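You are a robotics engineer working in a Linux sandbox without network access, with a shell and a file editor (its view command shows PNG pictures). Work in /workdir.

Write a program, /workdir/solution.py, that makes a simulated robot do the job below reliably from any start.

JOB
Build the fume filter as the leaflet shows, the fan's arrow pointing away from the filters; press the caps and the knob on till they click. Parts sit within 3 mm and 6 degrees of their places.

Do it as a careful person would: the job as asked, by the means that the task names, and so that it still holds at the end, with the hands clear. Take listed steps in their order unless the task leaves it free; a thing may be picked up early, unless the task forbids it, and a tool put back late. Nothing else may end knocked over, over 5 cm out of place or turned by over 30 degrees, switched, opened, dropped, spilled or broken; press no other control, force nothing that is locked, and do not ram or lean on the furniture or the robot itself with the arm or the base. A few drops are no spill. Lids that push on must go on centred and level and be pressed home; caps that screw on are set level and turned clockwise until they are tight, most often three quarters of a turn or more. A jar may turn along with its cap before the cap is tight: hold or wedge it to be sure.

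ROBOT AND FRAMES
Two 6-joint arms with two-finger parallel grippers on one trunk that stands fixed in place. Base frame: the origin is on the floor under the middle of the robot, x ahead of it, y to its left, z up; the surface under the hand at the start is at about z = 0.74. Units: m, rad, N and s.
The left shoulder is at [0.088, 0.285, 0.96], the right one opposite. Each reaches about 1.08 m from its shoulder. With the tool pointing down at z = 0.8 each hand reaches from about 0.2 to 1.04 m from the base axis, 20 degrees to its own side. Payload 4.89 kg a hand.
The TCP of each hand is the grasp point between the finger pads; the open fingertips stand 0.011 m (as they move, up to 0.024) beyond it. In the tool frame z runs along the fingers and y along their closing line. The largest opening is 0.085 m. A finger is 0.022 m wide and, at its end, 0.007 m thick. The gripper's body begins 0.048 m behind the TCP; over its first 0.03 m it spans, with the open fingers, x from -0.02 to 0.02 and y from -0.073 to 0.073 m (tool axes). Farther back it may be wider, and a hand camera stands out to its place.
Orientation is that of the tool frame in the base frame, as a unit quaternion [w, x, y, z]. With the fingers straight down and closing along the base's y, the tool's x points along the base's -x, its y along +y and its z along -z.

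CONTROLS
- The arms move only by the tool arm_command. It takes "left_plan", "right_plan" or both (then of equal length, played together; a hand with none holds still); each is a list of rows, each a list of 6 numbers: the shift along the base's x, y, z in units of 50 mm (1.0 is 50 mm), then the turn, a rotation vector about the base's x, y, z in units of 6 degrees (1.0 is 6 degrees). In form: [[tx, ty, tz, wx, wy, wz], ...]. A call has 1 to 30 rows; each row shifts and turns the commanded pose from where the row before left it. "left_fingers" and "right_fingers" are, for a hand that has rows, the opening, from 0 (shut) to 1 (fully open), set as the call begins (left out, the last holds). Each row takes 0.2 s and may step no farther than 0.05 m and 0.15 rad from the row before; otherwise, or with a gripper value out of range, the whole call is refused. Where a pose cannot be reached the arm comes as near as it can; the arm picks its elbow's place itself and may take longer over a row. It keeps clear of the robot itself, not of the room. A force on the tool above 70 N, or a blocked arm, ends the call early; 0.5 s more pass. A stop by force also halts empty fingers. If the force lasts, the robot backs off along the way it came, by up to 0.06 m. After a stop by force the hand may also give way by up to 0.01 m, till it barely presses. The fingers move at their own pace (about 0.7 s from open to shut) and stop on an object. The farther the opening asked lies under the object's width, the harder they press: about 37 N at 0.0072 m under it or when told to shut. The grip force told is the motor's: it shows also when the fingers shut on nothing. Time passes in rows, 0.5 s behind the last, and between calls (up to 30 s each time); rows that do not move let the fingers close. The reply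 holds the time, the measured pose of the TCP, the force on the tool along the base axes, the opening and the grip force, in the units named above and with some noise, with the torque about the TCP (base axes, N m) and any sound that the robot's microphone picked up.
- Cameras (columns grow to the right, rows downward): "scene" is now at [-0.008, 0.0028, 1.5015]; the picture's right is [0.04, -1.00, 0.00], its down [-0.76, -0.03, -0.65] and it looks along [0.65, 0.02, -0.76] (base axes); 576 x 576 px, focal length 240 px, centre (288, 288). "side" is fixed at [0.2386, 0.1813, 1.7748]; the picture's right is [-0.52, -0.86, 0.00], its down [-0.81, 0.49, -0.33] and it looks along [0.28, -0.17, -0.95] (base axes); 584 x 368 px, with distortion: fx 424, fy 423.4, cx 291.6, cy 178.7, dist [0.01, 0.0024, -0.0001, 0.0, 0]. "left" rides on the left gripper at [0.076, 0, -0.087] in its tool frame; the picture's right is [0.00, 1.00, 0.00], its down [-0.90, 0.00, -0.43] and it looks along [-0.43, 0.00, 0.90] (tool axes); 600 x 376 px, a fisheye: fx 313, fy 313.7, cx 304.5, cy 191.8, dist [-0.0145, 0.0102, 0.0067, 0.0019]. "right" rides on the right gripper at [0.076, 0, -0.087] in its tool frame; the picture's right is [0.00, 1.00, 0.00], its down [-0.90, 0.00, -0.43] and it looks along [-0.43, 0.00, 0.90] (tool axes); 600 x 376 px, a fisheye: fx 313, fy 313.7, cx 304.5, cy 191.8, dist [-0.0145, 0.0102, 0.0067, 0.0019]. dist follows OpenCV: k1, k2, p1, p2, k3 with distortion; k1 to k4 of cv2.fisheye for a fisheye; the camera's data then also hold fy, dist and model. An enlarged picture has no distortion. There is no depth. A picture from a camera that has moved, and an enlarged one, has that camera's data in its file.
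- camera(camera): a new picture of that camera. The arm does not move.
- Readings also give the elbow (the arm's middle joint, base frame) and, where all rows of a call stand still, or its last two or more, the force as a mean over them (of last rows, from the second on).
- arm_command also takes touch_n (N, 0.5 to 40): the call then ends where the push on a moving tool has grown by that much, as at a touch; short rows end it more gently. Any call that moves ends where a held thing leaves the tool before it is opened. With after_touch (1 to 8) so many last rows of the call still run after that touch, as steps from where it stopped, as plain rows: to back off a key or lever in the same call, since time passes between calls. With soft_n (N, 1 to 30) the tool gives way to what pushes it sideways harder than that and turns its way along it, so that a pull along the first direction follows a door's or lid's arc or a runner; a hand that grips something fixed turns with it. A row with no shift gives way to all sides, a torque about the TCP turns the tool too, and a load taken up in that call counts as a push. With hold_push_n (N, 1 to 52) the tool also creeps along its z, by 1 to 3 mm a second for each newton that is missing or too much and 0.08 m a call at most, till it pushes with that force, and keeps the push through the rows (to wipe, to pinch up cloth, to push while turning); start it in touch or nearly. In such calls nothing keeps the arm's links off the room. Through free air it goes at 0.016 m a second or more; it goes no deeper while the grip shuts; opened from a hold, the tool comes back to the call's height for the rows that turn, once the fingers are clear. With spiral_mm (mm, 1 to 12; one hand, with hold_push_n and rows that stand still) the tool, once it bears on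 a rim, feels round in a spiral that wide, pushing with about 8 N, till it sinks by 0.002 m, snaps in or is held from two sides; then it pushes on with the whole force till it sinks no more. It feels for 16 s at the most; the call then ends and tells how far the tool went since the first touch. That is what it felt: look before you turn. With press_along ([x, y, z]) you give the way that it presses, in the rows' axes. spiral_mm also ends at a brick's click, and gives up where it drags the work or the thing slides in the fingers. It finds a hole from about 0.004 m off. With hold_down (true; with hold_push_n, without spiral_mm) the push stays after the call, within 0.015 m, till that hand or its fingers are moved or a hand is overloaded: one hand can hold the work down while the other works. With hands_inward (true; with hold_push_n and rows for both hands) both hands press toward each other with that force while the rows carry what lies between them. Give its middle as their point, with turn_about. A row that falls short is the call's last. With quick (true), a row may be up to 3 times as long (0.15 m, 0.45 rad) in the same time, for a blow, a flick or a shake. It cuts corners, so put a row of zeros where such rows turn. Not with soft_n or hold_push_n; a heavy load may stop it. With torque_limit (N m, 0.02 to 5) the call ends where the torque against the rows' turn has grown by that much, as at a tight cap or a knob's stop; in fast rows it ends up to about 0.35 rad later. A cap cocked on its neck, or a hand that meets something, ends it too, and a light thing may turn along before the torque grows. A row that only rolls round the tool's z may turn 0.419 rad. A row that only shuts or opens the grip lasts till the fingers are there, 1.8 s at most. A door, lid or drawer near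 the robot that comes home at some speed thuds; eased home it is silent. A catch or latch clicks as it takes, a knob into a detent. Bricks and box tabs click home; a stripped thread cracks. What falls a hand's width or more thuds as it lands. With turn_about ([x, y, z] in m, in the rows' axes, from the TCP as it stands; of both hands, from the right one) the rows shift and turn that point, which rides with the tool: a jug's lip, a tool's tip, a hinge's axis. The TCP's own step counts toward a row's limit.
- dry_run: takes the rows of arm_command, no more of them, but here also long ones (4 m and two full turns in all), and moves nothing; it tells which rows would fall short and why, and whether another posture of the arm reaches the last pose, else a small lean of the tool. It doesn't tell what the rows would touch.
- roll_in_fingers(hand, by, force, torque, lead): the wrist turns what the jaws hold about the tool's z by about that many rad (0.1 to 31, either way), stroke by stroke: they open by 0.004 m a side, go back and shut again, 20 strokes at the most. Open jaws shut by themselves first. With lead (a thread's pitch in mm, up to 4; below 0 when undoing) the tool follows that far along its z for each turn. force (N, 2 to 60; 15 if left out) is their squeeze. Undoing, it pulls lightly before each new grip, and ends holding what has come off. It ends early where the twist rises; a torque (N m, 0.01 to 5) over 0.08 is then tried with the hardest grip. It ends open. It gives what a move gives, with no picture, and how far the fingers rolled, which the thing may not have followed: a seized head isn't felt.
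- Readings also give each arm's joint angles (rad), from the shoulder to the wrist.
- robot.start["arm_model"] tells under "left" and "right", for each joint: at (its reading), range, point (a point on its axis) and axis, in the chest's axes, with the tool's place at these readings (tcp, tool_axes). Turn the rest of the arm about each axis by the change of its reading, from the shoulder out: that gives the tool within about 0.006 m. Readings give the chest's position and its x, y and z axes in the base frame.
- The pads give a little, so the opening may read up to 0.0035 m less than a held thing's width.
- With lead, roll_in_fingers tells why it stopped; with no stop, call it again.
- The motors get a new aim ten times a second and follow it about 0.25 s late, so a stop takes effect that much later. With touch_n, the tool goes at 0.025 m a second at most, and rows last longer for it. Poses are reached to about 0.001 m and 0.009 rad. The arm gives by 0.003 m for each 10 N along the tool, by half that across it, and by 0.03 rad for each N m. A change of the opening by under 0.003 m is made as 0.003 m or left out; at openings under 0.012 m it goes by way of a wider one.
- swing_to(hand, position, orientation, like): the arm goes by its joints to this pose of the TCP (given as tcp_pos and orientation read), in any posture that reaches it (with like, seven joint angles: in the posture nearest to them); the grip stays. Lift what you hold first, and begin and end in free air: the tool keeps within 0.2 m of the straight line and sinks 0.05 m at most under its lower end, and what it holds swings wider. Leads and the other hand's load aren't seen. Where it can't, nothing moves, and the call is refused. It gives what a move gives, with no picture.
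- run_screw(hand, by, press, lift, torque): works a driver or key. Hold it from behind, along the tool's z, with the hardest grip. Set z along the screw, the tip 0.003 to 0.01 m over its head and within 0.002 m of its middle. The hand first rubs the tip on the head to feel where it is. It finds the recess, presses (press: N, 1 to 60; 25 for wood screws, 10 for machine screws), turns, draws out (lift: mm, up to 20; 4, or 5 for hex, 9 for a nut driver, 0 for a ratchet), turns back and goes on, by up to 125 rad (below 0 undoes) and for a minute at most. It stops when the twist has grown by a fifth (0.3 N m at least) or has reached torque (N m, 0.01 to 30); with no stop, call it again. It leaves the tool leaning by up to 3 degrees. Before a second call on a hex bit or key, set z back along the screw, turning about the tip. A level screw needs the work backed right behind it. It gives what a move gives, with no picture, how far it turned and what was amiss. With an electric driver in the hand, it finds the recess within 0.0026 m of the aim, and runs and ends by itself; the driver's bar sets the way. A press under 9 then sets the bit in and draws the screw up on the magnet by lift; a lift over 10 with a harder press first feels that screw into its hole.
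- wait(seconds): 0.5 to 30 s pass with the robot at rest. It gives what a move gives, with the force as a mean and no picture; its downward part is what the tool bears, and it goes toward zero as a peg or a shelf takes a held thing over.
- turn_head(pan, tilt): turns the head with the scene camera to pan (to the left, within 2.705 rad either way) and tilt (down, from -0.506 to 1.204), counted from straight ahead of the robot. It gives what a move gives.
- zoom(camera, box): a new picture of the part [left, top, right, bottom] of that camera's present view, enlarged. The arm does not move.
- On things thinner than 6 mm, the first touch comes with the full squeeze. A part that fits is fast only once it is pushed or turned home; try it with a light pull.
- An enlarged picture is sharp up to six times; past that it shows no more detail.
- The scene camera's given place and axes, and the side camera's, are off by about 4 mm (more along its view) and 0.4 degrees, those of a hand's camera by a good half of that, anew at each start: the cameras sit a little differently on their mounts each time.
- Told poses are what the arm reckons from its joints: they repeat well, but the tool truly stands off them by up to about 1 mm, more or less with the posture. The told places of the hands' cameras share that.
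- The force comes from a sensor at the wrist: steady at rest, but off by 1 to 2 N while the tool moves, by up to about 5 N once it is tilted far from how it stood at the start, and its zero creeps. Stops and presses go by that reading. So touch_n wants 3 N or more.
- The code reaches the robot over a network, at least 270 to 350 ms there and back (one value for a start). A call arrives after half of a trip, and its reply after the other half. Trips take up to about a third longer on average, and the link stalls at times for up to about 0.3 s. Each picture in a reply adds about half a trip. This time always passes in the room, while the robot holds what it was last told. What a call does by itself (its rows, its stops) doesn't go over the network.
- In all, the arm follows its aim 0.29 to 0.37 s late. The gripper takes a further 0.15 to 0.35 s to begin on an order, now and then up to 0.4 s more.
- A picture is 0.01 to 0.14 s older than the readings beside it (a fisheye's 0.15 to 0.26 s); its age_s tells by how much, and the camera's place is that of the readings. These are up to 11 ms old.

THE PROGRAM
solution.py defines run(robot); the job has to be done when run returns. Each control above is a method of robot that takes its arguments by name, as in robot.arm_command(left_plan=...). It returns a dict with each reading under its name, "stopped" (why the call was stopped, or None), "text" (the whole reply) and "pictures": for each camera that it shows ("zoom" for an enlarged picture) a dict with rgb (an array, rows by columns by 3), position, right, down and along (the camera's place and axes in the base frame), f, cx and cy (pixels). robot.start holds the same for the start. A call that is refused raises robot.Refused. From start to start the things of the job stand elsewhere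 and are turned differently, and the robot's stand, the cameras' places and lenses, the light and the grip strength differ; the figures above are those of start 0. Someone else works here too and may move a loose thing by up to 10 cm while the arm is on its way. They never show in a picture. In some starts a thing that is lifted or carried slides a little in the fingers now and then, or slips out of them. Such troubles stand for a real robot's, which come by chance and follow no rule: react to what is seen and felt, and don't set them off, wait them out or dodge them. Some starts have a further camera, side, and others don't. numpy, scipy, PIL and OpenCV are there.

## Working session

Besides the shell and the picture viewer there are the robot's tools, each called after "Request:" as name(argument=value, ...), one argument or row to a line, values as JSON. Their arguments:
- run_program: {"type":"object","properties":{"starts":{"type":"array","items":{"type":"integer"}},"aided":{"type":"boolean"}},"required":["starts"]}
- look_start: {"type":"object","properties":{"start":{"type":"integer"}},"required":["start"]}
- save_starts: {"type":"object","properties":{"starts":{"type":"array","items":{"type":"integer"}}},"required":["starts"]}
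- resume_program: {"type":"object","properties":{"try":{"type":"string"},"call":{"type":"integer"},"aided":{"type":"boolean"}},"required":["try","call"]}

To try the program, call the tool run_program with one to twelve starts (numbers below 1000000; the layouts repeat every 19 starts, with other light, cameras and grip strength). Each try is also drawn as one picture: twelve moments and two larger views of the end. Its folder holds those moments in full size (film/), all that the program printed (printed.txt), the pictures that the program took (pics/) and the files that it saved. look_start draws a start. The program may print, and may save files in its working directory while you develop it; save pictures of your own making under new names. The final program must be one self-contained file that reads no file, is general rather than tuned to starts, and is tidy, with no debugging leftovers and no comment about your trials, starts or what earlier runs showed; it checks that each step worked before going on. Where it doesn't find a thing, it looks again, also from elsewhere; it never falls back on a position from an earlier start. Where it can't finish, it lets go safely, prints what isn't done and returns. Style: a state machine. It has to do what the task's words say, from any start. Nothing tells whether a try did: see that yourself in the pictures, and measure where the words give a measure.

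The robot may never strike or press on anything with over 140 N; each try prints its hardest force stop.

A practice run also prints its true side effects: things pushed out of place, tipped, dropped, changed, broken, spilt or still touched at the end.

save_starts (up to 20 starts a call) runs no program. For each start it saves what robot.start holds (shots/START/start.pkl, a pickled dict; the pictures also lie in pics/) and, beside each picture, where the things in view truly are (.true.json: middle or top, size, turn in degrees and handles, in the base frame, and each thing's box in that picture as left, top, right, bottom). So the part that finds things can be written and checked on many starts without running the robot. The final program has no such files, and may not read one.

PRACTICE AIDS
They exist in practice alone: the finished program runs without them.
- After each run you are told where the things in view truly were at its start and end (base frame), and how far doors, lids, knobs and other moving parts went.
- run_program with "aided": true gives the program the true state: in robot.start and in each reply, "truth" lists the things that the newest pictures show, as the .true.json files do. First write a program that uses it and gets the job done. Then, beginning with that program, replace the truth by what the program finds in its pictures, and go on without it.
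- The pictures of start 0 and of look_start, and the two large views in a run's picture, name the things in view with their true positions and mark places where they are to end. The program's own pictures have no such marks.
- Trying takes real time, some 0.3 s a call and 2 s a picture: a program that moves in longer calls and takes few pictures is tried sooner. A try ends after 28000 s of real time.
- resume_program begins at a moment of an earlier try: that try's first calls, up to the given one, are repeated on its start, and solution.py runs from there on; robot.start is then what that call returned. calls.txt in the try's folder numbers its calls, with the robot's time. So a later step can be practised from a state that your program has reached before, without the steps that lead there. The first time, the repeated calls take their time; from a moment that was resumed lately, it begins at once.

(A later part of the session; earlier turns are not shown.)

```bash
cd /workdir && cat dev/src/40_plan.py
```

```text
# ---------------------------------------------------------------- choosing hand and grasp

# A window is held by its upper edge and let go this far above its seat: lower down the fingers would meet the filters.
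WINDOW_DROP = 20.5 * MM
FARTHEST = 0.92
TILTS = np.radians([0, 10, -10, 20, -20, 28, -28, 36, -36, 45, -45])


@dataclass(eq=False)
class Grasp:
    """The tool's pose in a part's frame, the width between the pads, and how far down its sides they go.

    With no width, the shut fingertips drag the part by its top or, with no depth either, push its side.
    """
    tool: np.ndarray
    width: float
    depth: float
    cost: float

    @property
    def opening(self):
        return min(self.width + 11 * MM, FULL_OPENING) if self.width else 0.0

    @property
    def release(self):
        return max(self.width + 3.5 * MM, 13 * MM)


@dataclass
class Move:
    """One move of a part: to its place (final), to where it is easier to take, or to the other hand, which takes it (onward)."""
    cost: float
    part: Part
    arm: Arm
    grasp: Grasp
    start: np.ndarray
    goal: np.ndarray
    final: bool = False
    onward: "Move" = None


@functools.cache
def gripper_skin(opening):
    boxes = gripper_boxes(opening)
    return skin(boxes[:4], 3 * MM), skin(boxes[4:], 8 * MM)


def round_grasps(shape):
    """Grasps of a cap or knob: the lower corner of the leaning fingertips goes down beside it almost to its floor.

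    Between rails it goes only just past the middle, which holds the part well enough to carry it.
    """
    for (closing, up), tilt in itertools.product([(s * Y, up) for s in (1, -1) for up in AXES[:4]] + [(Z, X), (-Z, X)], TILTS):
        side, width, top, share = np.cross(up, closing), 2 * abs(closing @ shape.half), abs(up @ shape.half), abs(tilt) / TILTS.max()
        R = turn(tilt * closing) @ np.c_[side, closing, -up]
        way = 1 if R[:, 0] @ up <= 0 else -1
        for depth, beyond, cost in [(2 * top - (2.5 - share) * MM, 11 - 7 * share, 0)] + [(top + MM, 1, 1.5)] * int(share == 1):
            corner = (top - depth) * up + way * beyond * MM * side
            yield Grasp(pose(corner - R @ [way * 11 * MM, 0, fingertip(width)], R), width, depth, cost)


@functools.cache
def grasps(shape):
    """Grasps over each face of a shape, leaning about the line along which the fingers close."""
    if not shape.folds:
        return list(round_grasps(shape))
    middle, half = (3 * MM * Z, np.array([38, 7, 11]) * MM) if shape is LID else (np.zeros(3), shape.half)
    deep = WINDOW_DROP - 0.5 * MM if shape is WINDOW else 22 * MM
    slides = {WINDOW: (14, 34, 60), LID: (0,)}.get(shape, (0, -18, 18, -32, 32))
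    found = []
    for closing, up in itertools.product(AXES, [Z] if shape is LID else AXES):
        width, top, side = 2 * abs(closing @ half), abs(up @ half), np.cross(up, closing)
        if closing @ up or width > 0.082 or shape is LID and closing[0]:
            continue
        full = min(deep, 2 * top - min(0.4 * top, 2.5 * MM))
        depths = (full, 0.011) if full > 0.015 and shape is not LID else (full,)
        for depth, tilt, slide in itertools.product(depths, TILTS, slides):
            R, inset = turn(tilt * closing) @ np.c_[side, closing, -up], min(depth / 2, top)
            reach = (depth - inset - 11 * MM * abs(np.sin(tilt))) / np.cos(tilt)
            tool = pose(middle + (top - inset) * up + slide * MM * side + (reach - fingertip(width)) * R[:, 2], R)
            if (abs(slide) + 8) * MM < abs(side @ half) and distance(apply(tool, gripper_skin(width)[1]), shape.boxes) > 2 * MM:
                awkward = abs(slide - slides[0]) / 32 + (width > 0.05) + 2 * (depth < full) + 2 * abs(tilt) * (full < 0.015)
                found.append(Grasp(tool, width, depth, awkward))
    return found


def alike(shape, T):
    """All poses in which a shape looks as it does at T."""
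    folds = shape.folds or 24
    return [T @ pose(R=turn(2 * np.pi * k / folds * Z) @ turn(flip * np.pi * X))
            for k in range(folds) for flip in range(1 + shape.reversible)]


class Relief:
    """How high things stand around a place, on a millimetre grid that is turned like the place."""
    SIZE = 900

    def __init__(self, T, boxes, floor=TABLE_Z):
        self.boxes = boxes
        self.to_grid = inverse(pose(T[:3, 3] * [1, 1, 0], turn(heading(T[:3, 0]) * Z)))
        heights = np.full((self.SIZE, self.SIZE), floor, np.float32)
        for points in sorted((apply(self.to_grid, corners([b])) for b in boxes), key=lambda points: points[:, 2].max()):
            hull = cv2.convexHull(((points[:, :2] / MM + self.SIZE / 2) * 16).astype(np.int32))
            cv2.fillConvexPoly(heights, hull, max(points[:, 2].max(), floor), shift=4)
        self.heights = {margin: cv2.dilate(heights, np.ones((2 * margin + 1,) * 2)) for margin in (0, 3, 10, 45)}

    def gap(self, points, margin):
        """How far points, given in the grid's frame, stay above everything within margin (mm) of them."""
        cells = (points[:, :2] / MM + (self.SIZE + 1) / 2).astype(int).clip(0, self.SIZE - 1)
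        return (points[:, 2] - self.heights[margin][cells[:, 1], cells[:, 0]]).min()


def shunned(tool, barred):
    """How much a tool pose is like those that have failed."""
    return sum((tool[:3, 1] @ B[:3, 1]) ** 2 * np.exp(-(np.linalg.norm(tool[:2, 3] - B[:2, 3]) / 0.018) ** 2)
               * (2 + 2 * near(tool, B, 1, 0.3)) for B in barred)


def grazing(tool, grasp, clutter):
    """How much the fingers would come down on or close to rails and pins."""
    x, y, z = apply(inverse(tool), clutter).T
    inside = np.minimum.reduce([11 * MM - np.abs(x), grasp.opening / 2 + 13 * MM - np.abs(y), np.abs(y) - grasp.width / 2, fingertip(grasp.width) - z])
    return min(np.clip(inside / MM + 4, 0, 5).sum() / 15, 15) + 2 * (inside > -0.5 * MM).any()


def hold_costs(shape, poses, options, arms, relief, clutter=np.zeros((0, 3)), barred=(), on_base=False, limit=np.inf):
    """For each arm and grasp (whose own cost is below the limit), how awkward it is to hold a shape in the best of these poses, and which that is."""
    costs = np.full((len(poses), len(arms), len(options)), np.inf)
    screens = [(B, half) for B, half in relief.boxes if distance(poses[0][None, :3, 3] + 0.05 * Z, [(B, half)], 1) < 0.1]
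    for (i, T), (k, grasp) in itertools.product(enumerate(poses), enumerate(options)):
        if T[2, :3] @ grasp.tool[:3, 2] > -0.66 or grasp.cost > limit:
            continue
        tool, opening = T @ grasp.tool, grasp.release if on_base else grasp.opening
        fingers, body = (apply(relief.to_grid @ tool, points) for points in gripper_skin(opening))
        tight = relief.gap(fingers, 0) < 0.3 * MM
        if tight and (not on_base or relief.gap(apply(relief.to_grid @ tool, gripper_skin(grasp.width)[0]), 0) < 0.3 * MM):
            continue
        if relief.gap(body, 3) < 3 * MM:
            continue
        tilt = np.arccos(min(-tool[2, 2], 1))
        cost = (tilt / 0.5) ** 2 + on_base * (tilt / 0.55) ** 4
        cost += 6 * tight + 0.7 * (relief.gap(fingers, 3) < 0) + 0.7 * (relief.gap(body, 10) < 8 * MM)
        cost += grazing(tool, grasp, clutter) + shunned(tool, barred)
        cost += 1.5 * hidden(T[None, :3, 3] + 0.015 * Z, arms[0].eye(shifted(tool, 0.03 * Z))[:3, 3], screens, 0)[0]
        high = shifted(tool, (CARRY_Z + 0.005 - bottom(shape, T)) * Z)
        for j, (arm, other) in enumerate(zip(arms, arms[::-1])):
            _, _, roll, housing = arm.posture(tool)
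            apart = np.linalg.norm(np.array([tool[:2, 3], housing[0, :2]]) - other.rest[:2, 3], axis=1).min()
            if (apart > 0.26 and arm.reaches(tool) and relief.gap(apply(relief.to_grid, housing), 45) > 0.06
                    and arm.reaches(high if on_base else shifted(tool, 0.045 * upward(tool)))):
                stretch = min(np.exp(-arm.posture(high)[0] / 0.015), 2)
                costs[i, j, k] = cost + 0.08 * roll ** 2 + stretch + 3 * max(-arm.side * (tool[1, 3] - arm.middle), 0)
    return costs.min(0), costs.argmin(0)


def resting_poses(shape, spot):
    """The ways in which a shape can be set down safely at a spot on the table."""
    ups = [Z] if shape in (LID, POST) else [up for up in AXES if shape.half[up == 0].min() > 4.5 * MM] if shape.folds else [Z, X]
    return [pose(spot + abs(up @ shape.half) * Z, turn(yaw * Z) @ upended(up)) for up in ups for yaw in np.radians(np.arange(0, 360, 30))]


def let_go(shape, T):
    """How high a shape may be let go that is to rest at T: a round part may drop a little."""
    return shifted(T, 5.5 * MM * (not shape.folds) * Z)


def meeting(shape, first, last, arms, spot):
    """The easiest way to pass a part from hand to hand over the spot: cost, giver, both grasps and the part's pose."""
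    tools = np.array([grasp.tool for grasp in grasps(shape)])
    apart = np.linalg.norm(tools[:, None, :3, 3] - tools[:, :3, 3], axis=2) > 0.034
    crossing = np.abs(tools[:, :3, 2] @ tools[:, :3, 2].T - 0.1) < 0.45
    totals = np.where(apart & crossing, first[:, :, None] + last[::-1, None], np.inf)
    pairs = np.argwhere(np.isfinite(totals))
    for j, k, m in pairs[np.argsort(totals[tuple(pairs.T)])[:4000]]:
        give, take = grasps(shape)[k], grasps(shape)[m]
        down, across = unit(give.tool[:3, 2] + take.tool[:3, 2]), unit(give.tool[:3, 2] - take.tool[:3, 2]) * arms[j].side
        R = np.array([np.cross(across, down), -across, -down])
        T = pose(spot + 0.23 * Z - R @ take.tool[:3, 3], R)
        if (arms[j].reaches(T @ give.tool, 0.02) and arms[1 - j].reaches(T @ take.tool, 0.02)
                and distance(apply(give.tool, np.vstack(gripper_skin(give.opening))),
                             placed(take.tool, gripper_boxes(take.opening + 0.01))) > 6 * MM):
            return totals[j, k, m], j, k, m, T
    return np.inf, 0, 0, 0, None


def poking(point, R):
    """The tool pose, turned by R, in which the shut fingertips just touch a point from above."""
    tips = gripper_skin(0)[0] @ R.T
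    return pose(point - tips[tips[:, 2] < tips[:, 2].min() + MM].mean(0), R)


def cheapest(costs):
    index = np.unravel_index(costs.argmin(), costs.shape)
    return costs[index], *index


class Planner:
    """The ways to get a part that lies among other things to its goal or, if it has none yet, out of the way."""

    def __init__(self, part, goal, arms, others, clutter, barred):
        self.part, self.goal, self.arms, self.others, self.barred = part, goal, arms, others, barred
        self.clutter = clutter[np.linalg.norm(clutter - part.pose[:3, 3], axis=1) < 0.12]
        self.shape = shape = part.shape
        # The pads roll a lying post square as they close.
        self.grasps, self.starts = grasps(shape), alike(shape, unrolled(part.pose) if shape is POST else part.pose)
        self.own = np.array([grasp.cost for grasp in self.grasps])
        self.relief = Relief(part.pose, others, min(bottom(shape, part.pose), TABLE_Z + TRAY))
        first, self.which = hold_costs(shape, self.starts, self.grasps, arms, self.relief, self.clutter, barred)
        self.first, self.last = first + self.own, first + np.inf
        if goal is not None:
            goals = alike(shape, shifted(goal, WINDOW_DROP * (shape is WINDOW) * Z))
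            self.last, self.ending = hold_costs(shape, goals, self.grasps, arms, Relief(goal, others), on_base=True, limit=9 * shape.folds)
        self.direct = self.move(*cheapest(self.first + self.finishing(part.pose)))

    def finishing(self, T):
        """A part that has a top goes to the base only after it has been seen standing upright."""
        return self.last if self.shape.reversible or T[2, 2] > 0.9 else self.last + np.inf

    def move(self, cost, j, k, destination=None):
        final = destination is None and np.isfinite(cost)
        return Move(cost, self.part, self.arms[j], self.grasps[k], self.starts[self.which[j, k]],
                    alike(self.shape, self.goal)[self.ending[j, k]] if final else destination, final)

    def staged(self, spot):
        """The first move of the easiest way, with stops at the spot or a change of hands over it."""
        shape, rests, relief = self.shape, resting_poses(self.shape, spot), Relief(pose(spot), self.others)
        holding = functools.partial(hold_costs, options=self.grasps, arms=self.arms, relief=relief, limit=1.6 + (shape.half.min() < 0.007))
        takes = np.array([holding(shape, [T], barred=self.barred)[0] for T in rests])
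        puts = np.array([holding(shape, [let_go(shape, T)])[0] for T in rests]) if self.barred or not shape.folds else takes
        by_rest = puts + (np.inf if self.goal is not None else np.array([2.0 * (T[2, 2] < 0.9) for T in rests])[:, None, None])
        for _ in range(3 * (self.goal is not None)):
            to_go = (takes + self.own + np.minimum([self.finishing(T) for T in rests], by_rest.min(0))).min((1, 2))
            by_rest = puts + 3 + to_go[:, None, None]
        cost, n, j, k = cheapest(self.first + by_rest)
        moves = [self.direct, self.move(cost, j, k, rests[n])]
        if shape.reversible:
            cost, j, k, m, T = meeting(shape, self.first, self.last + self.own + 5, self.arms, spot)
            if T is not None:
                moves.append(self.move(cost, j, k, T))
                moves[-1].onward = self.move(0, 1 - j, m)
        return min(moves, key=lambda move: move.cost)

    def ways_out(self, spot):
        """Short slides of the part, each with how much harder it makes the easiest way over the table to the spot; the best first."""
        T, step, middle = self.part.pose, 5, Relief.SIZE // 2
        rails = [(pose(point), np.full(3, MM / 2)) for point in self.clutter]
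        limits = [(pose([x, spot[1], TABLE_Z]), np.array([0.1, 0.7, 0.1])) for x in (spot[0] - 0.17, FARTHEST + 0.1)]
        heights = Relief(T, self.others + rails + limits).heights[0] - 2 * MM
        foot = Relief(T, self.part.boxes).heights[0][middle - 130:middle + 131, middle - 130:middle + 131] > TABLE_Z + MM
        toil, underside = np.float32(1), T[2, 3] - abs(upper_axis(T) @ self.shape.half)
        for height, weight in ((bottom(self.shape, T), 0.1), (underside, 3)):
            overlap = cv2.filter2D((heights > height).astype(np.float32), -1, foot.astype(np.float32))
            toil = toil + weight * np.sqrt(overlap[::step, ::step].clip(0))

        def cells(points):
            return tuple(((apply(self.relief.to_grid, points)[..., 1::-1] / MM + middle) / step).round().astype(int).clip(0, len(toil) - 1).T)

        to_go = np.full_like(toil, 1e9)
        to_go[cells(spot)] = 0
        for k in range(2 * len(toil)):
            to_go = np.minimum(to_go, toil + cv2.erode(to_go, cv2.getStructuringElement(k % 2, (3, 3))))
        found = []
        for angle, length in itertools.product(np.radians(np.arange(0, 360, 15)), (0.025, 0.05) if self.shape.folds else (0.025,)):
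            way = length * turn(angle * Z) @ X
            spent = toil[cells(T[:3, 3] + np.outer(np.linspace(0.1, 1, 10), way))].mean() * length / MM / step
            gained = to_go[cells(T[:3, 3])] - to_go[cells(T[:3, 3] + way)]
            found.append((6 * (1 - min(gained / spent, 1)) + 0.025 / length, way))
        return sorted(found, key=lambda option: option[0])

    def strokes(self, way):
        """The fingertips' poses for dragging the part this way by its top, and for pushing it from behind."""
        shape, T, ahead = self.shape, self.part.pose, level(way)
        turns = [turn((heading(way) + yaw) * Z) @ turn(tilt * Y) @ DOWN for yaw in np.arange(8) * np.pi / 4 for tilt in TILTS[[0, 3, 4, 7, 8]]]
        slope, points, drags, pushes = np.arccos(min(np.abs(T[2, :3]).max(), 1)), core(shape, T), [], []
        for axis in [0 * Z] + [axis for axis in AXES if np.linalg.norm(T[:2, :3] @ (axis * shape.half)) > 0.02]:
            point, off = apply(T, 0.55 * axis * shape.half), 0.7 * abs(np.cross(ahead, T[:3, :3] @ axis)[2])
            top = point + (1 - entry(point + Z, -Z[None], self.part.boxes, 0)[0] - 2 * MM) * Z
            drags += [Grasp(inverse(T) @ poking(top, R), 0, 0.03, off + 14 * slope + 3 * (not shape.folds)) for R in turns]
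            lane = points[np.abs((points - point) @ np.cross(Z, ahead)) < 9 * MM]
            rear = lane[lane @ ahead < (lane @ ahead).min() + 5 * MM]
            behind = point + ((rear[0] - point) @ ahead - (0.021 if np.ptp(points[:, 2]) < 0.03 else 0.038)) * ahead
            behind[2] -= self.relief.gap(apply(self.relief.to_grid, behind + np.outer(np.linspace(0, 1, 9), way)), 10) - 2 * MM
            if behind[2] < rear[:, 2].max():
                pushes += [Grasp(inverse(T) @ poking(behind, R), 0, 0, 1 + 2 * off) for R in turns]
        return drags, pushes

    def shoved(self, spot, earlier):
        """The best stroke of the shut fingers for sliding the part toward the spot, other than those made from here before."""
        shape, T, best = self.shape, self.part.pose, self.move(np.inf, 0, 0)
        if self.goal is not None and np.isinf(self.last).all():
            return best
        around, earlier = Relief(T, self.others + self.part.boxes), [move for move in earlier if near(move.start, T, 0.012, np.pi)]
        for detour, way in self.ways_out(spot)[:30]:
            for options, relief in zip(self.strokes(way), (self.relief, around)) if detour < best.cost else ():
                extra = [detour + option.cost + sum(max(level(way) @ level((move.goal - move.start)[:3, 3]), 0) ** 4
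                                                    * (6 if move.grasp.depth == option.depth else 1.5) for move in earlier) for option in options]
                if min(extra, default=np.inf) > best.cost:
                    continue
                costs = hold_costs(shape, [T], options, self.arms, relief, self.clutter, self.barred)[0] + extra
                for k in np.flatnonzero(costs.min(0) < best.cost):
                    later = sum(hold_costs(shape, [shifted(T, share * way)], [options[k]], self.arms, self.relief, self.clutter)[0] for share in (0.5, 1))
                    cost, j = cheapest(costs[:, k] + later[:, 0] / 4)
                    best = Move(cost, self.part, self.arms[j], options[k], T, shifted(T, way)) if cost < best.cost else best
        return best
```

```bash
cd /workdir && cat dev/src/30_arm.py dev/src/90_debug.py
```

```text
# ---------------------------------------------------------------- arms

FULL_OPENING = 0.0853
WRIST_TO_TCP, WRIST_LINK, WRIST_OFFSET, ARM_LENGTH = 0.242, 0.1, 0.134, 0.817
HALF_TABLE = 0.64
CARRY_Z, CLEAR_Z = TABLE_Z + 0.135, TABLE_Z + 0.13
STILL = [0.0] * 6


def fingertip(opening):
    """How far the fingertips stand beyond the TCP."""
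    return 0.0244 - 0.057 + np.sqrt(0.057 ** 2 - (opening / 2 - 0.0053) ** 2)


def gripper_boxes(opening):
    """In the tool frame: the two pads and fingers, then the knuckles, the body, the wrist and the camera."""
    y, tip = opening / 2 / MM, fingertip(opening) / MM
    return ([box(-11, 11, s * y, s * (y + 7), tip - 38, tip) for s in (-1, 1)]
            + [box(-9, 9, s * (y + 7), s * (y + 13.2), tip - 40, tip - 6) for s in (-1, 1)]
            + [box(-19, 19, s * min(y, max(y - 14, 10)), s * (y + 32), -52, tip - 39) for s in (-1, 1)]
            + [box(-20, 20, -73, 73, -90, -50), box(-36, 36, -36, 36, -290, -76),
               box(30, 100, -15, 15, -120, -76), box(-59, -30, -18, 18, -120, -74)])


HAND = corners(gripper_boxes(FULL_OPENING))


def upward(tool):
    """The steepest way up along the pads."""
    return unit(Z - tool[2, 1] * tool[:3, 1])


class Slipped(Exception):
    """The held part has left the fingers."""


class Arm(Camera):
    """An arm with its gripper and camera. load holds the boxes of what it carries, in the tool frame; width is the opening on it."""

    def __init__(self, robot, name):
        self.robot, self.name = robot, name
        self.side = 1 if name == "left" else -1
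        self.shoulder = np.array(robot.start["chest position"]) + robot.start["arm_model"][name]["point"][0]
        self.middle, self.keep_out, self.load, self.width, self.clicked = -0.07 * self.side, [], [], 0.0, False
        self.read(robot.start)
        self.lens = robot.start["pictures"][name]
        self.mount = inverse(self.pose) @ camera_pose(self.lens)

    def read(self, reply):
        w, x, y, z = reply[self.name + "_orientation"]
        self.pose = pose(reply[self.name + "_tcp_pos"], Rotation.from_quat([x, y, z, w]).as_matrix())
        self.opening = reply[self.name + "_opening"]
        self.clicked |= any("heard" in line and ("snap" in line or "click" in line) for line in reply["text"].splitlines())
        if self.load and (self.opening < max(self.width - 3 * MM, MM) or "left the tool" in str(reply["stopped"])):
            self.load = []
            raise Slipped
        return reply

    def posture(self, T):
        """For a tool pose: the reach that is left, the arm's heading, its last joint's angle and points along its wrist."""
        wrist = T[:3, 3] - WRIST_TO_TCP * T[:3, 2]
        out = wrist - self.shoulder
        pan = heading(out) + self.side * np.arcsin(WRIST_OFFSET / max(np.hypot(out[0], out[1]), 1.5 * WRIST_OFFSET))
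        across = np.array([-np.sin(pan), np.cos(pan), 0])
        link = unit(np.cross(T[:3, 2], across))
        span = np.linalg.norm(out - WRIST_LINK * link + self.side * WRIST_OFFSET * across)
        roll = np.arctan2(link @ -T[:3, 1], -link @ T[:3, 0])
        housing = wrist - WRIST_LINK * link + self.side * np.linspace(-0.04, 0.2, 7)[:, None] * across
        return ARM_LENGTH - span, pan, roll, housing

    def overhangs(self, T, housing):
        """Whether wrist or hand would stand out past the table's end, where there may be a wall."""
        return (self.side * (np.r_[housing[-1, 1], HAND @ T[1, :3] + T[1, 3]] - self.middle)).max() > HALF_TABLE

    def reaches(self, T, spare=0.006):
        left, _, roll, housing = self.posture(T)
        return spare < left < 0.52 and abs(roll) < 2.9 and not self.overhangs(T, housing)

    @property
    def rest(self):
        return pose([0.35, self.middle + 0.42 * self.side, 1.17], DOWN)

    def way(self, start, goal):
        """Poses from start to goal, a row apart, turning the way round that the last joint allows."""
        tilts = [swing(-Z, T[:3, 2]) for T in (start, goal)]
        yaws = [heading(-turn(-t) @ T[:3, 0]) for t, T in zip(tilts, (start, goal))]
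        allowed = sum(self.posture(goal)[1:3]) - sum(self.posture(start)[1:3])
        spin = allowed + wrap(yaws[1] - yaws[0] - allowed)
        angle = np.hypot(spin, np.linalg.norm(tilts[1] - tilts[0])) * 1.1
        count = int(max(np.linalg.norm(goal[:3, 3] - start[:3, 3]) / 0.045, angle / 0.14)) + 1
        return [pose(start[:3, 3] + s * (goal[:3, 3] - start[:3, 3]),
                     turn(tilts[0] + s * (tilts[1] - tilts[0])) @ turn((yaws[0] + s * spin) * Z) @ DOWN)
                for s in np.arange(1, count + 1) / count]

    def aloft(self, T):
        """The nearest pose within reach in which gripper and load clear all that stands on the table."""
        points = corners(gripper_boxes(0.02) + self.load)
        T = shifted(T, max(CARRY_Z - apply(T, points)[:, 2].min(), 0) * Z)
        for _ in range(80):
            left, _, _, housing = self.posture(T)
            if self.overhangs(T, housing):
                T = shifted(T, -3 * MM * self.side * Y)
            elif left < 0.004 or distance(apply(T, points), self.keep_out) < 0.012:
                T = shifted(T, 3 * MM * level(self.shoulder - T[:3, 3]))
            else:
                break
        return T

    def hover(self, tool):
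        """The pose above a grasp from which the fingers come down by feel."""
        heights = np.linspace(max(0.035, CLEAR_Z - tool[2, 3]), 0.035, 8)
        poses = [shifted(tool, height * upward(tool)) for height in heights]
        return next((T for T in poses if self.reaches(T)), poses[-1])

    def play(self, steps, opening=None, **options):
        """Runs rows given as shift (m) and turn (rad); tells whether a stop ended them."""
        steps = np.array(steps, float)
        shifts = np.diff(np.round(np.cumsum(steps[:, :3], 0), 4), axis=0, prepend=0)
        rows = np.c_[shifts / 0.05, np.degrees(steps[:, 3:]) / 6].tolist()
        if opening is not None:
            options[self.name + "_fingers"] = float(np.clip(opening / FULL_OPENING, 0, 1))
        for first in range(0, len(rows), 30):
            if self.read(self.robot.arm_command(**{self.name + "_plan": rows[first:first + 30]}, **options))["stopped"]:
                return True
        return False

    def move(self, *goals, opening=None, **options):
        path = [self.pose]
        for goal in goals:
            path += self.way(path[-1], goal)
        return self.play([difference(b, a) for a, b in zip(path, path[1:])] + [STILL] * 2, opening, **options)

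    def travel(self, goal, opening=None):
        """Goes up, across and down to the goal; tells whether it got there."""
        for _ in range(2):
            up, over = self.aloft(self.pose), self.aloft(goal)
            stopped = self.move(up, up, *[self.aloft(T) for T in self.way(up, over)], over, goal, opening=opening)
            if stopped or near(self.pose, goal, 4 * MM, 0.04):
                return not stopped
        return False

    def park(self):
        if not near(self.pose, self.aloft(self.rest), 0.03, 0.1):
            self.travel(self.aloft(self.rest))

    def shift(self, d, step=0.04, **options):
        count = int(np.linalg.norm(d) / step) + 1
        return self.play([np.r_[np.asarray(d) / count, 0, 0, 0]] * count + [STILL], **options)

    def fingers(self, opening):
        """Sets the opening and waits till the fingers stand."""
        self.play([STILL] * 5, opening)
        for _ in range(4):
            before = self.opening
            self.play([STILL])
            if abs(self.opening - before) < 0.3 * MM:
                break

    def settle(self, goal, point, rise, within=0.2 * MM, angle=0.003):
        """Brings a point of the tool frame exactly over its place at the goal pose.

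        The arm leaves out very small steps, so each correction is made as the end of a larger one, rise higher up.
        """
        for attempt in range(10):
            if not near(self.pose, goal, 0.012, 0.05):
                return
            spin = difference(goal, self.pose)[3:]
            turning = np.abs(spin) > np.array([0.008, 0.008, angle]) * (1 + attempt / 8)
            spin = spin * turning
            miss = apply(goal, point) - self.pose[:3, 3] - turn(spin) @ self.pose[:3, :3] @ point
            moving = np.r_[np.abs(miss[:2]) > within * (1 + attempt / 8), False]
            if not (moving.any() or turning.any()):
                return
            away = np.r_[moving * 10 * MM * np.array([-1, self.side, 0]), turning * np.array([0.04, 0.04, 0.09])]
            back = np.r_[miss * moving - away[:3], turn_of(turn(spin) @ turn(-away[3:]))]
            count = int(rise / 0.04) + 1
            up, down = np.r_[rise * Z, 0, 0, 0] / count, np.r_[(miss[2] - rise) * Z, 0, 0, 0] / count
            self.play([up] * count + [away, STILL, back, STILL] + [down] * count + [STILL])

    def facing(self, target, eye):
        """A tool pose near eye in which the camera looks at the target, with the tool as upright as can be."""
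        for _ in range(40):
            options = []
            for yaw in np.radians(np.arange(-120, 121, 15)):
                R = turn(yaw * Z) @ DOWN
                lean = swing(R @ self.mount[:3, :3] @ unit(Z - 0.1 * Y), unit(target - eye))
                T = pose(eye - turn(lean) @ R @ self.mount[:3, 3], turn(lean) @ R)
                if self.reaches(T, 0.02):
                    options.append((np.linalg.norm(lean) + 0.12 * abs(yaw), T))
            if options:
                return min(options, key=lambda option: option[0])[1]
            eye = eye + 0.015 * level(np.array([0.5, self.middle + 0.2 * self.side, 0]) - eye)
        return self.pose

    def eye(self, T=None):
        return (self.pose if T is None else T) @ self.mount @ self.correction

    def pixels(self, points):
        """Where points lie in the hand camera's whole (fisheye) picture."""
        local = apply(inverse(self.eye()), points)
        radius = np.maximum(np.hypot(local[:, 0], local[:, 1]), 1e-9)
        theta = np.arctan2(radius, local[:, 2])
        return local[:, :2] * (self.lens["f"] * theta / radius)[:, None] + [self.lens["cx"], self.lens["cy"]]

    def look(self, points, margin=0.0):
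        """An enlarged picture of the part of the view that holds these points, with a margin around them."""
        height, width = self.lens["rgb"].shape[:2]
        around = (np.reshape(points, (-1, 1, 3)) + margin * np.array(AXES)).reshape(-1, 3)
        reply = self.robot.zoom(camera=self.name, box=square_around(self.pixels(around), width, height))
        return Picture(reply["pictures"]["zoom"], self, placed(self.pose, gripper_boxes(self.opening)))




# ======== development hooks (not part of the final program)
import pickle, time, traceback, os
np.set_printoptions(precision=2, suppress=True, linewidth=200, sign=' ')
STOPLEN = 400
_LOG = open('log.txt', 'w')
_S = dict(t=0, n=0, pics=0, job=None, state='')
def log(*a):
    print(*a, file=_LOG, flush=True)
def _show(T):
    return np.r_[T[:3, 3] * 1000, np.degrees(turn_of(T[:3, :3]))]
def _d(A, B):
    d = difference(A, B); return np.r_[d[:3] * 1000, np.degrees(d[3:])]
class _Robot:
    def __init__(s, r): s.r = r; s.start = r.start; s.Refused = r.Refused
    def __getattr__(s, k):
        def call(**kw):
            _S['n'] += 1
            job = _S['job']
            if DROP and k == 'arm_command' and job and job.arm.load and _S.get('drop') is not None and job.arm.name + '_plan' in kw and _S['state'] in _S['when'] and 'hold_push_n' not in kw:
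                key = job.arm.name + '_plan'; rows = kw[key]; fk = job.arm.name + '_fingers'; opt = {a: b for a, b in kw.items() if a != key}
                if len(rows) > _S['drop']:
                    n = _S['drop']; _S['drop'] = None; log('    INJECT', _S['state'], n); ins = _S['state'] == 'insert'
                    if n:
                        rep = s.r.arm_command(**{key: rows[:n]}, **opt); _S['n'] += 1
                        if rep['stopped']: return rep
                    m = 0 if ins else 3
                    s.r.arm_command(**{key: (rows[n:n + m] + [STILL] * 3)[:3], fk: min((job.arm.opening + (.0035 if ins else .012)) / FULL_OPENING, 1) if job.arm.opening > .01 else .16}); _S['n'] += 1
                    rep = s.r.arm_command(**{key: [STILL] * 5, fk: 0 if job.arm.opening < .05 else 1})
                    log('    after inject o', round(rep[job.arm.name + '_opening'] * 1000, 1))
                    if abs(rep[job.arm.name + '_opening'] - job.arm.width) > .003:
                        rep['stopped'] = 'it has left the tool' if rep[job.arm.name + '_opening'] > job.arm.width else 'touch'
                        return rep
                    kw[key] = rows[n + m:] + [STILL]; kw[key] = kw[key][:30]; _S['n'] += 1
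                else:
                    _S['drop'] -= len(rows)
            rep = getattr(s.r, k)(**kw)
            _S['t'] = rep.get('t', _S['t'])
            if k == 'zoom': _S['pics'] += 1
            if k == 'arm_command':
                h = 'left' if 'left_plan' in kw else 'right'
                extra = ' '.join(f'{a[-7:]}={np.round(b, 2)}' for a, b in kw.items() if 'plan' not in a)
                notes = [l for l in rep['text'].split('\n') if not l.startswith(('t:', 'left_', 'right_', 'chest', 'head', 'left joints allow', 'right joints allow', 'stopped', 'hardest press', 'stops so far'))]
                hp = [l for l in rep['text'].split('\n') if l.startswith('hardest press')]
                if hp and hp != _S.get('hp'): _S['hp'] = hp; notes += hp
                log(f"    #{_S['n']} {_S['t']:.0f}s {h[0]} {len(kw[h + '_plan'])}r", extra or '', np.array(rep[h + '_tcp_pos']) * 1000, 'F', np.array(rep[h + '_ft_force']),
                    'o', round(rep[h + '_opening'] * 1000, 1), str(rep['stopped'] or '').replace('the force on the tool changed by as much as was asked', 'TOUCH').replace('the commanded pose now lies on', '')[:STOPLEN], ' '.join(notes)[:300])
            return rep
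        return call
_fit = fit
def fit(shape, start, pictures, spread, others=(), axes=np.eye(3)):
    T, q = _fit(shape, start, pictures, spread, others, axes)
    if _S['state'] not in ('get_ready', 'search', 'find_base'):
        d = _d(T, start); log(f"    fit#{_S['n']} {shape.name} s={spread[0]} q={q:.2f}", np.r_[d[:3] @ axes, d[3:] @ axes])
        if DRAW and (spread[:2] not in ((4, 0.35), (1, 1)) or q > 0.8):
            pic = pictures[-1]; im = (255 * (pic.rgb[..., ::-1] / 255) ** .7).astype(np.uint8).copy()
            pts, al = outline(shape, T, pic, others)[:2]
            for p, r in zip(pic.project(pts - al * .6), pic.project(pts + al * .6)):
                cv2.line(im, tuple((p * 16).astype(int).tolist()), tuple((r * 16).astype(int).tolist()), (255, 0, 255), 1, cv2.LINE_AA, 4)
            cv2.imwrite(f"fit{_S['n']:04d}_{shape.name.split()[-1]}{spread[0]}.jpg", im, [cv2.IMWRITE_JPEG_QUALITY, 85])
    return T, q
_settle = Arm.settle
def settle(self, goal, point, *a, **k):
    n = _S['n']; _settle(self, goal, point, *a, **k)
    log('    settled', _S['n'] - n, (apply(self.pose, point) - apply(goal, point)) * 1000, _d(self.pose, goal)[3:])
Arm.settle = settle
_stock = Job.take_stock
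def take_stock(self, pictures, centre, reach):
    before = list(self.loose); old = [p.pose for p in before]; _stock(self, pictures, centre, reach)
    log('   stock', (centre * 1000).round(), 'new:', ' | '.join(f'{p.shape.name} {p.merit:.2f} {_show(p.pose).round().astype(int).tolist()}' for p in self.loose if p not in before),
        'gone:', [p.shape.name for p in before if p not in self.loose], 'moved:', [(p.shape.name, _d(p.pose, T).round().astype(int).tolist()) for p, T in zip(before, old) if p.pose is not T])
Job.take_stock = take_stock
_sight = sight
def sight(shape, start, pictures, spread, others):
    T, m = _sight(shape, start, pictures, spread, others)
    if _S['state'] == 'inspect': log(f'    merit={m:.2f}')
    return T, m
_SHAPES = dict(BASE=BASE, POST=POST, LID=LID, SCREEN=SCREEN, PLEATED=PLEATED, CARBON=CARBON, FAN=FAN, GRILLE=GRILLE, WINDOW=WINDOW, CAP=CAP, KNOB=KNOB)
def _snapshot(job):
    nm = {v: k for k, v in _SHAPES.items()}
    return dict(base=job.base, leaflet=job.leaflet, trays=job.trays, loose=[(nm[p.shape], p.pose, p.merit, None) for p in job.loose], built=[(nm[s], T) for s, T in job.built],
                steps=[(nm[s], T) for s, T in job.steps], arms=[(a.correction, a.middle, a.lens, a.mount, a.shoulder) for a in job.arms], gains=[a.gain for a in job.arms], n=_S['n'], clutter=job.clutter, barred=job.barred)
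_enter = Job.enter
def enter(self, state):
    _S['state'] = name = state.__name__; _S['job'] = self
    if DROP and name == 'grip':
        rng = _S.setdefault('rng', np.random.default_rng(int(abs(self.arms[0].correction[0, 3]) * 1e9)))
        done = _S.setdefault('dropped', set()); first = len(self.built) not in done; done.add(len(self.built))
        when = rng.choice(['grip', 'carry', 'align', 'insert'], p=[.05, .25, .25, .45]); long = ENTRY[self.shape] > 20
        _S['when'] = (when,) + ('set_down', 'hand_over') * (when == 'carry')
        rows = dict(grip=(8, 10), carry=(2, 16), align=(1, 14), insert=(0, 26 if long else 14))[when]
        _S['drop'] = int(rng.integers(*rows)) if first and rng.random() < DROP else None
    if DROP and name == 'search' and self.visits[state] >= 16: raise GiveUp('not found')
    if name in ('choose', 'search') and self.steps:
        snap = _snapshot(self)
        if _S.get('lens'): snap['arms'] = [(a, b, None, d, e) for a, b, c, d, e in snap['arms']]
        _S['lens'] = 1
        pickle.dump(snap, open(f"snap{_S['n']:04d}.pkl", 'wb'))
        if len(self.built) >= STOP_AFTER: return None
    extra = ''
    if name == 'approach':
        m = self.move; extra = f"{m.arm.name} cost {m.cost:.1f} final {m.final or m.onward and 'Hand' or not m.grasp.width and ('Drag' if m.grasp.depth else 'Push')} tilt {np.degrees(np.arccos(-(m.start @ m.grasp.tool)[2, 2] * .9999999)):.0f} of {m.part.shape.name} way {(m.goal[:2, 3] - m.start[:2, 3]).round(3).tolist()} at {_show(m.start).round()}"
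    if name in ('release', 'insert', 'recover') or name == 'carry' and self.misses: extra = f'height {self.height() * 1000:.1f}'
    if name == 'recover': extra += f' at {_show(self.arm.pose @ self.held).round()}'
    log(f"{name} [{len(self.built)} {self.shape.name if self.steps else ''}] #{_S['n']} {_S['t']:.0f}s cpu {time.process_time():.0f}", extra)
    return _enter(self, state)
Job.enter = enter
_run = run
def run(robot):
    if RESUME:
        import base64, zlib
        snap = pickle.loads(zlib.decompress(base64.b64decode(RESUME)))
        robot.start['pictures'] = {n: dict(a[2], rgb=np.zeros((376, 600, 3))) for n, a in zip(('left', 'right'), snap['arms'])}
        robot.start['arm_model'] = {n: dict(point=[a[4] - robot.start['chest position']]) for n, a in zip(('left', 'right'), snap['arms'])}
        _S['n'] = snap['n']
        def find_base(job):
            job.base, job.leaflet, job.trays = snap['base'], snap['leaflet'], snap['trays']
            job.loose = [Part(_SHAPES[s], T, m) for s, T, m, c in snap['loose']]; job.ready = True
            job.built, job.steps = ([(_SHAPES[s], T) for s, T in snap[k]] for k in ('built', 'steps'))
            for arm, a in zip(job.arms, snap['arms']):
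                arm.correction, arm.middle, arm.mount, arm.keep_out = a[0], a[1], a[3], job.leaflet
            for arm, g in zip(job.arms, snap.get('gains', [])): arm.gain = g
            return job.choose
        Job.find_base = find_base
    try:
        _run(_Robot(robot))
    except Exception:
        log(traceback.format_exc()); print(traceback.format_exc()[-600:])
    print(f"end t={_S['t']:.0f} calls={_S['n']} pics={_S['pics']} cpu={time.process_time():.0f}")
```

```bash
cd /workdir && cat dev/src/00_geometry.py dev/src/10_models.py
```

```text
"""Builds the fume filter: finds each part with the cameras, carries it to the base and checks that it sits."""
import functools
import itertools
from collections import Counter
from dataclasses import dataclass

import cv2
import numpy as np
from scipy.ndimage import gaussian_filter1d
from scipy.spatial.transform import Rotation

MM = 0.001
TABLE_Z = 0.74
TRAY = 9 * MM
RAIL_TOP = TABLE_Z + TRAY + 13 * MM
X, Y, Z = np.eye(3)
AXES = (Z, -Z, X, -X, Y, -Y)
DOWN = np.diag([-1.0, 1.0, -1.0])


# ---------------------------------------------------------------- geometry

def turn(vector):
    return Rotation.from_rotvec(vector).as_matrix()


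def turn_of(R):
    return Rotation.from_matrix(R).as_rotvec()


def pose(p=(0, 0, 0), R=np.eye(3)):
    T = np.eye(4)
    T[:3, :3], T[:3, 3] = R, p
    return T


def inverse(T):
    return pose(-T[:3, :3].T @ T[:3, 3], T[:3, :3].T)


def apply(T, points):
    return np.asarray(points) @ T[:3, :3].T + T[:3, 3]


def shifted(T, d):
    return pose(T[:3, 3] + d, T[:3, :3])


def unit(v):
    return v / np.maximum(np.linalg.norm(v, axis=-1, keepdims=True), 1e-12)


def wrap(angle):
    return (angle + np.pi) % (2 * np.pi) - np.pi


def heading(v):
    return np.arctan2(v[1], v[0])


def swing(a, b):
    """The shortest turn that takes direction a to direction b, as a rotation vector."""
    axis = np.cross(a, b)
    return unit(axis) * np.arctan2(np.linalg.norm(axis), a @ b)


def upended(up):
    """A turn that points one of the six axes upward."""
    return turn(swing(up, Z) if up[2] > -0.9 else np.pi * X)


def upper_axis(T):
    return max(AXES, key=lambda axis: T[2, :3] @ axis)


def level(v):
    return unit(v * [1, 1, 0])


def nudged(T, step):
    return pose(T[:3, 3] + step[:3], turn(step[3:]) @ T[:3, :3])


def difference(A, B):
    """The shift and the turn that take pose B to pose A."""
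    return np.r_[A[:3, 3] - B[:3, 3], turn_of(A[:3, :3] @ B[:3, :3].T)]


def near(A, B, shift, angle):
    off = difference(A, B)
    return np.linalg.norm(off[:3]) < shift and np.linalg.norm(off[3:]) < angle


def box(x0, x1, y0, y1, z0, z1):
    """A box from its limits in mm, as (pose, half sizes)."""
    low, high = np.array([x0, y0, z0]) * MM, np.array([x1, y1, z1]) * MM
    return pose((low + high) / 2), np.abs(high - low) / 2


def placed(T, boxes):
    return [(T @ B, half) for B, half in boxes]


def corners(boxes):
    signs = np.array(list(itertools.product((-1, 1), repeat=3)))
    return np.vstack([apply(B, signs * half) for B, half in boxes])


def skin(boxes, step):
    """Points spread over the surfaces of the boxes."""
    points = []
    for B, half in boxes:
        grid = np.stack(np.meshgrid(*[np.linspace(-h, h, int(2 * h / step) + 2) for h in half]), -1).reshape(-1, 3)
        points.append(apply(B, grid[(np.abs(grid) > half - 1e-6).any(1)]))
    return np.vstack(points)


def distance(points, boxes, far=0.03):
    """The least distance from the points to the boxes (below 0 inside), up to far."""
    low, high = points.min(0), points.max(0)
    for B, half in boxes:
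        extent = np.abs(B[:3, :3]) @ half + far
        if (B[:3, 3] + extent > low).all() and (B[:3, 3] - extent < high).all():
            q = np.abs((points - B[:3, 3]) @ B[:3, :3]) - half
            far = min(far, (np.linalg.norm(np.maximum(q, 0), axis=1) + np.minimum(q.max(1), 0)).min())
    return far


def entry(eye, rays, boxes, grow):
    """After how many of their lengths the rays from the eye enter one of the boxes (made larger by grow)."""
    first = np.full(len(rays), np.inf)
    for B, half in boxes:
        origin = (eye - B[:3, 3]) @ B[:3, :3]
        if (np.abs(origin) < half + grow).all():
            continue
        local = rays @ B[:3, :3] + 1e-12
        a, b = (-half - grow - origin) / local, (half + grow - origin) / local
        enter, leave = np.minimum(a, b).max(1), np.maximum(a, b).min(1)
        first = np.where((enter < leave) & (leave > 0), np.minimum(first, enter), first)
    return first


def hidden(points, eye, boxes, grow):
    return entry(eye, points - eye, boxes, grow) < 1


# ---------------------------------------------------------------- models of the parts (mm)

# Colours as log(red / green), log(green / blue), their tolerance, and the least and most brightness.
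COLOURS = {"wood": (0.14, 0.23, 0.16, 60, 300), "black": (0.0, 0.0, 0.25, -50, 100),
           "white": (-0.02, 0.0, 0.13, 110, 400), "glass": (-0.03, 0.12, 0.25, 40, 300),
           "blue": (-0.4, -0.47, 0.36, 25, 300), "yellow": (0.15, 1.1, 0.55, 50, 300),
           "red": (0.97, -0.08, 0.45, 40, 300), "teal": (-0.85, 0.0, 0.5, 25, 300),
           "orange": (0.64, 0.65, 0.33, 60, 300)}
OWN = -1


# An edge sample is a row: its point, half its length, the normals of the two faces that meet there, the radius
# of the rounding, whether it gets darker (-1) or brighter (1) outward, and the colour on its inner side.

def edge(point, half, face, other, radius=0, shade=0, colour=None):
    return np.r_[point * MM, half * MM, face, other, radius * MM, shade, list(COLOURS).index(colour) if colour else OWN]


def straight(a, b, face, other, step=8, **looks):
    a, b = np.array(a, float), np.array(b, float)
    count = int(np.linalg.norm(b - a) / step) + 1
    return [edge(a + (b - a) * (i + 0.5) / count, (b - a) / count * 0.4, face, other, **looks) for i in range(count)]


def polygon(points, z, face=Z, **looks):
    """The edges along an anticlockwise line of points in a level face."""
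    return [row for a, b in zip(points, points[1:])
            for row in straight((*a, z), (*b, z), face, unit(np.cross([*np.subtract(b, a), 0], Z)), **looks)]


def frame(x0, x1, y0, y1, z, face=Z, radius=0, **looks):
    x0, x1, y0, y1 = x0 + radius, x1 - radius, y0 + radius, y1 - radius
    return polygon([(x0, y0), (x1, y0), (x1, y1), (x0, y1), (x0, y0)], z - radius * face[2], face, radius=radius, **looks)


def uprights(x, y, half, z0, z1, radius):
    """The upright edges of a square bar with rounded corners, which is round where radius is half."""
    return [row for a, b in itertools.product((-X, X), (-Y, Y)) for p in [np.array([x, y, 0]) + (half - radius) * (a + b)]
            for row in straight(p + z0 * Z, p + z1 * Z, a, b, radius=radius)]


def ring(x, y, z, radius, face=Z, count=8, **looks):
    around = [turn(Z * 2 * np.pi * (i + 0.5) / count) @ X for i in range(count)]
    return [edge(np.array([x, y, z]) + radius * d, np.cross(Z, d) * radius * 1.5 / count, face, d, **looks) for d in around]


def marks(points, face, colour):
    """Spots whose colour tells which way round a part lies."""
    return [np.r_[np.array(point) * MM, face, list(COLOURS).index(colour)] for point in points]


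def turned(edges, R):
    edges = np.array(edges)
    edges[:, :12] = (edges[:, :12].reshape(-1, 4, 3) @ R.T).reshape(-1, 12)
    return list(edges)


@dataclass(eq=False)
class Shape:
    """A kind of part about its middle, z up. folds: how often it looks the same in a turn about z (0: round)."""
    name: str
    size: tuple
    colour: str
    boxes: list
    edges: np.ndarray
    folds: int
    reversible: bool = False
    marks: tuple = ()

    def __post_init__(self):
        self.half = np.array(self.size) * MM / 2
        self.edges, self.marks = np.array(self.edges), np.reshape(self.marks, (-1, 7))
        self.edges[self.edges[:, 14] == OWN, 14] = list(COLOURS).index(self.colour)


RODS = [(x, y) for x in (-100, 100) for y in (-50, 50)]
PLATE, POST_TOP, LID_TOP, ROD_TOP = 12, 94, 100, 108.2
SHAFT, COLLAR_TOP, SHAFT_TOP = (74, -92), 22, 31.5
RIBS = box(-80, 80, -46, 46, 0, 19)
OVER_BASE = [box(-118, 118, -68, 68, 0, 300), box(-10, 100, -112, -68, 0, 300)]


def base_shape():
    edges = frame(-118, 118, -68, 68, PLATE, Z, 1.5) + frame(-118, 118, -68, 68, 0, -Z, 1.5)
    edges = [row for row in edges if not (row[1] < -60 * MM and -14 * MM < row[0] < 104 * MM)]
    edges += [row for row in frame(-10, 100, -112, -68, 20, Z, 1.5) if row[1] < -72 * MM]
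    edges += frame(-5, 95, -108, -72, 20.3, shade=-1, colour="white")
    edges += ring(*SHAFT, SHAFT_TOP, 2.4) + ring(*SHAFT, COLLAR_TOP, 6, colour="white")
    boxes = [box(-117, 117, -67, 67, 0, PLATE - 1), box(-9, 99, -111, -69, 0, 19), RIBS,
             box(SHAFT[0] - 2, SHAFT[0] + 2, SHAFT[1] - 2, SHAFT[1] + 2, 20, SHAFT_TOP - 1)]
    for x, y in RODS:
        edges += uprights(x, y, 2.45, 30, 106, 2.45) + ring(x, y, ROD_TOP, 1.5)
        boxes.append(box(x - 1.8, x + 1.8, y - 1.8, y + 1.8, PLATE, ROD_TOP - 1))
    for x, s in itertools.product((-58.5, -20.5, 11.5, 43.5), (-1, 1)):
        edges += straight((x + 6 * s, -36, 20), (x + 6 * s, 36, 20), Z, s * X, 12, shade=-1)
    return Shape("base", (236, 136, 0), "black", boxes, edges, 1)


def leaflet_shape():
    """Known by the line where it stands on the table; it leans back from there and faces the robot within 30 degrees."""
    edges = polygon([(0, 210), (0, -210)], 0) + polygon([(0, -210), (0, 210)], 0, colour="wood")
    boxes = [box(z * 0.55 - 20, 320 - z * 0.55, -220, 220, z - 30, z) for z in range(30, 271, 30)]
    return Shape("leaflet", (30, 420, 0), "white", boxes, edges, 6)


def post_shape():
    side = polygon([(5.1, -2.8), (5.1, 2.8)], 41, step=3)
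    for z, face in ((41, Z), (-41, -Z)):
        for line in ([(10, -8.7), (10, -3.5)], [(10, 3.5), (10, 8.7)], [(8.3, 3.1), (9.8, 3.1)], [(9.8, -3.1), (8.3, -3.1)],
                     [(5.6, 3.6), (7.2, 5.1)], [(7.2, -5.1), (5.6, -3.6)]):
            side += polygon(line, z, face, step=3)
    side += polygon([(5.1, -2.8), (5.1, 2.8)], -41, -Z, step=3)
    for s in (-1, 1):
        side += straight((10, 3.1 * s, -41), (10, 3.1 * s, 41), X, -s * Y, 14)
    edges = [row for k in range(4) for row in turned(side, turn(k * np.pi / 2 * Z))] + uprights(0, 0, 10, -41, 41, 1.2)
    edges += ring(0, 0, 41, 2.85, shade=1, colour="black") + ring(0, 0, -41, 2.85, -Z, shade=1, colour="black")
    return Shape("post", (20, 20, 82), "white", [box(-9.7, 9.7, -9.7, 9.7, -41, 41)], edges, 4, True)


def slab_shape(name, size, colour, cut=0, drawing=(), spots=()):
    """A cassette or panel, thin along x; cut is how far its corners are cut off."""
    x, y, z = np.array(size) / 2
    edges = list(drawing)
    for s, t in itertools.product((-1, 1), repeat=2):
        edges += straight((s * x, cut - y, t * z), (s * x, y - cut, t * z), t * Z, s * X)
        edges += straight((s * x, t * y, cut - z), (s * x, t * y, z - cut), t * Y, s * X)
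        edges += straight((-x, s * (y - cut), t * z), (x, s * (y - cut), t * z), t * Z, unit(s * Y + t * Z * (cut > 0)), 2.4)
        if cut:
            edges += straight((-x, s * y, t * (z - cut)), (x, s * y, t * (z - cut)), s * Y, unit(s * Y + t * Z), 2.4)
    boxes = [box(-x, x, cut - y, y - cut, -z, z)] + [box(-x, x, -y, y, cut - z, z - cut)] * (cut > 0)
    return Shape(name, size, colour, boxes, edges, 1 if drawing else 2, not drawing, spots)


def lid_shape():
    edges = frame(-112, 112, -62, 62, -8) + frame(-112, 112, -62, 62, -14, -Z)
    edges += frame(-38, 38, -7, 7, 13.5, Z, 0.7, colour="black", step=4)
    edges += [row for x, y in RODS for row in ring(x, y, -8, 3.4, colour="black")]
    return Shape("lid", (224, 124, 28), "teal", [box(-112, 112, -62, 62, -14, -8), box(-37.5, 37.5, -6.5, 6.5, -8, 13)], edges, 2)


def button_shape(name, radius, height, colour):
    """A knurled cap or knob with a bevelled top and a bore from below."""
    h, inner = height / 2, radius * 0.68
    edges = ring(0, 0, h, radius - 1.35, count=16) + ring(0, 0, h - 1.6, radius - 0.15, count=24)
    edges += ring(0, 0, -h, radius - 0.15, -Z, 24) + uprights(0, 0, radius - 0.1, -h, h - 1.6, radius - 0.1)
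    boxes = [B for a in (0, np.pi / 4) for B in placed(pose(R=turn(a * Z)), [box(-inner, inner, -inner, inner, -h, h)])]
    return Shape(name, (2 * radius, 2 * radius, height), colour, boxes, edges, 0)


ARROW = polygon([(-10, -5), (0, -5), (0, -13), (11, 0), (0, 13), (0, 5), (-10, 5), (-10, -5)], 40.2,
                step=4, shade=-1, colour="white")
ARROW_SPOTS = (marks([(-3, 0, 40), (2.3, 7, 40), (2.3, -7, 40)], Z, "white") + marks([(-2.3, 8, 40), (-2.3, -8, 40)], Z, "red")
               + marks([(0, 0, -40)], -Z, "red") + marks([(0, 43, 0)], Y, "red") + marks([(0, -43, 0)], -Y, "red"))
BASE, LEAFLET, POST, LID = base_shape(), leaflet_shape(), post_shape(), lid_shape()
BOARD = Shape("tray", (320, 270, 9), "wood", [box(-160, 160, -135, 135, -4.5, 4.5)], frame(-159.8, 159.8, -134.8, 134.8, 4.5), 2)
SCREEN = slab_shape("dust screen", (10, 86, 80), "blue")
PLEATED = slab_shape("pleated filter", (22, 86, 80), "white")
CARBON = slab_shape("carbon cassette", (16, 86, 80), "yellow")
FAN = slab_shape("fan", (25, 86, 80), "red", drawing=ARROW, spots=ARROW_SPOTS)
GRILLE = slab_shape("end grille", (5, 88, 81), "teal", 2)
WINDOW = slab_shape("side window", (5, 188, 81), "glass", 2)
CAP = button_shape("cap", 8, 14, "orange")
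KNOB = button_shape("knob", 10.9, 17, "white")


def place(x, y, z, across=False):
    return pose(np.array([x, y, z]) * MM, turn(across * np.pi / 2 * Z))


def assembly(parts):
    """The base with the parts on it as one shape; of those only the posts and the lid sit firmly enough to measure by."""
    edges, boxes = list(BASE.edges), list(BASE.boxes)
    for shape, T in parts:
        if shape in (POST, LID):
            edges += [np.r_[row[:3] + T[:3, 3], row[3:]] for row in turned(shape.edges, T[:3, :3])]
        if shape is not WINDOW:
            boxes += placed(T, shape.boxes)
    return Shape("assembly", BASE.size, BASE.colour, boxes, edges, 1)


# The leaflet's steps: each part and where its middle belongs on the base.
STEPS = ([(POST, place(x, y, PLATE + 41)) for x, y in RODS]
         + [(shape, place(x, 0, PLATE + 40))
            for shape, x in ((SCREEN, -71.5), (PLEATED, -39.5), (CARBON, -4.5), (CARBON, 27.5), (FAN, 64))]
         + [(GRILLE, place(x, 0, PLATE + 40.5)) for x in (-100, 100)]
         + [(WINDOW, place(0, y, PLATE + 40.5, across=True)) for y in (-50, 50)]
         + [(LID, place(0, 0, POST_TOP + 14))]
         + [(CAP, place(x, y, LID_TOP + 7)) for x, y in RODS]
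         + [(KNOB, place(*SHAFT, COLLAR_TOP + 8.5))])
```

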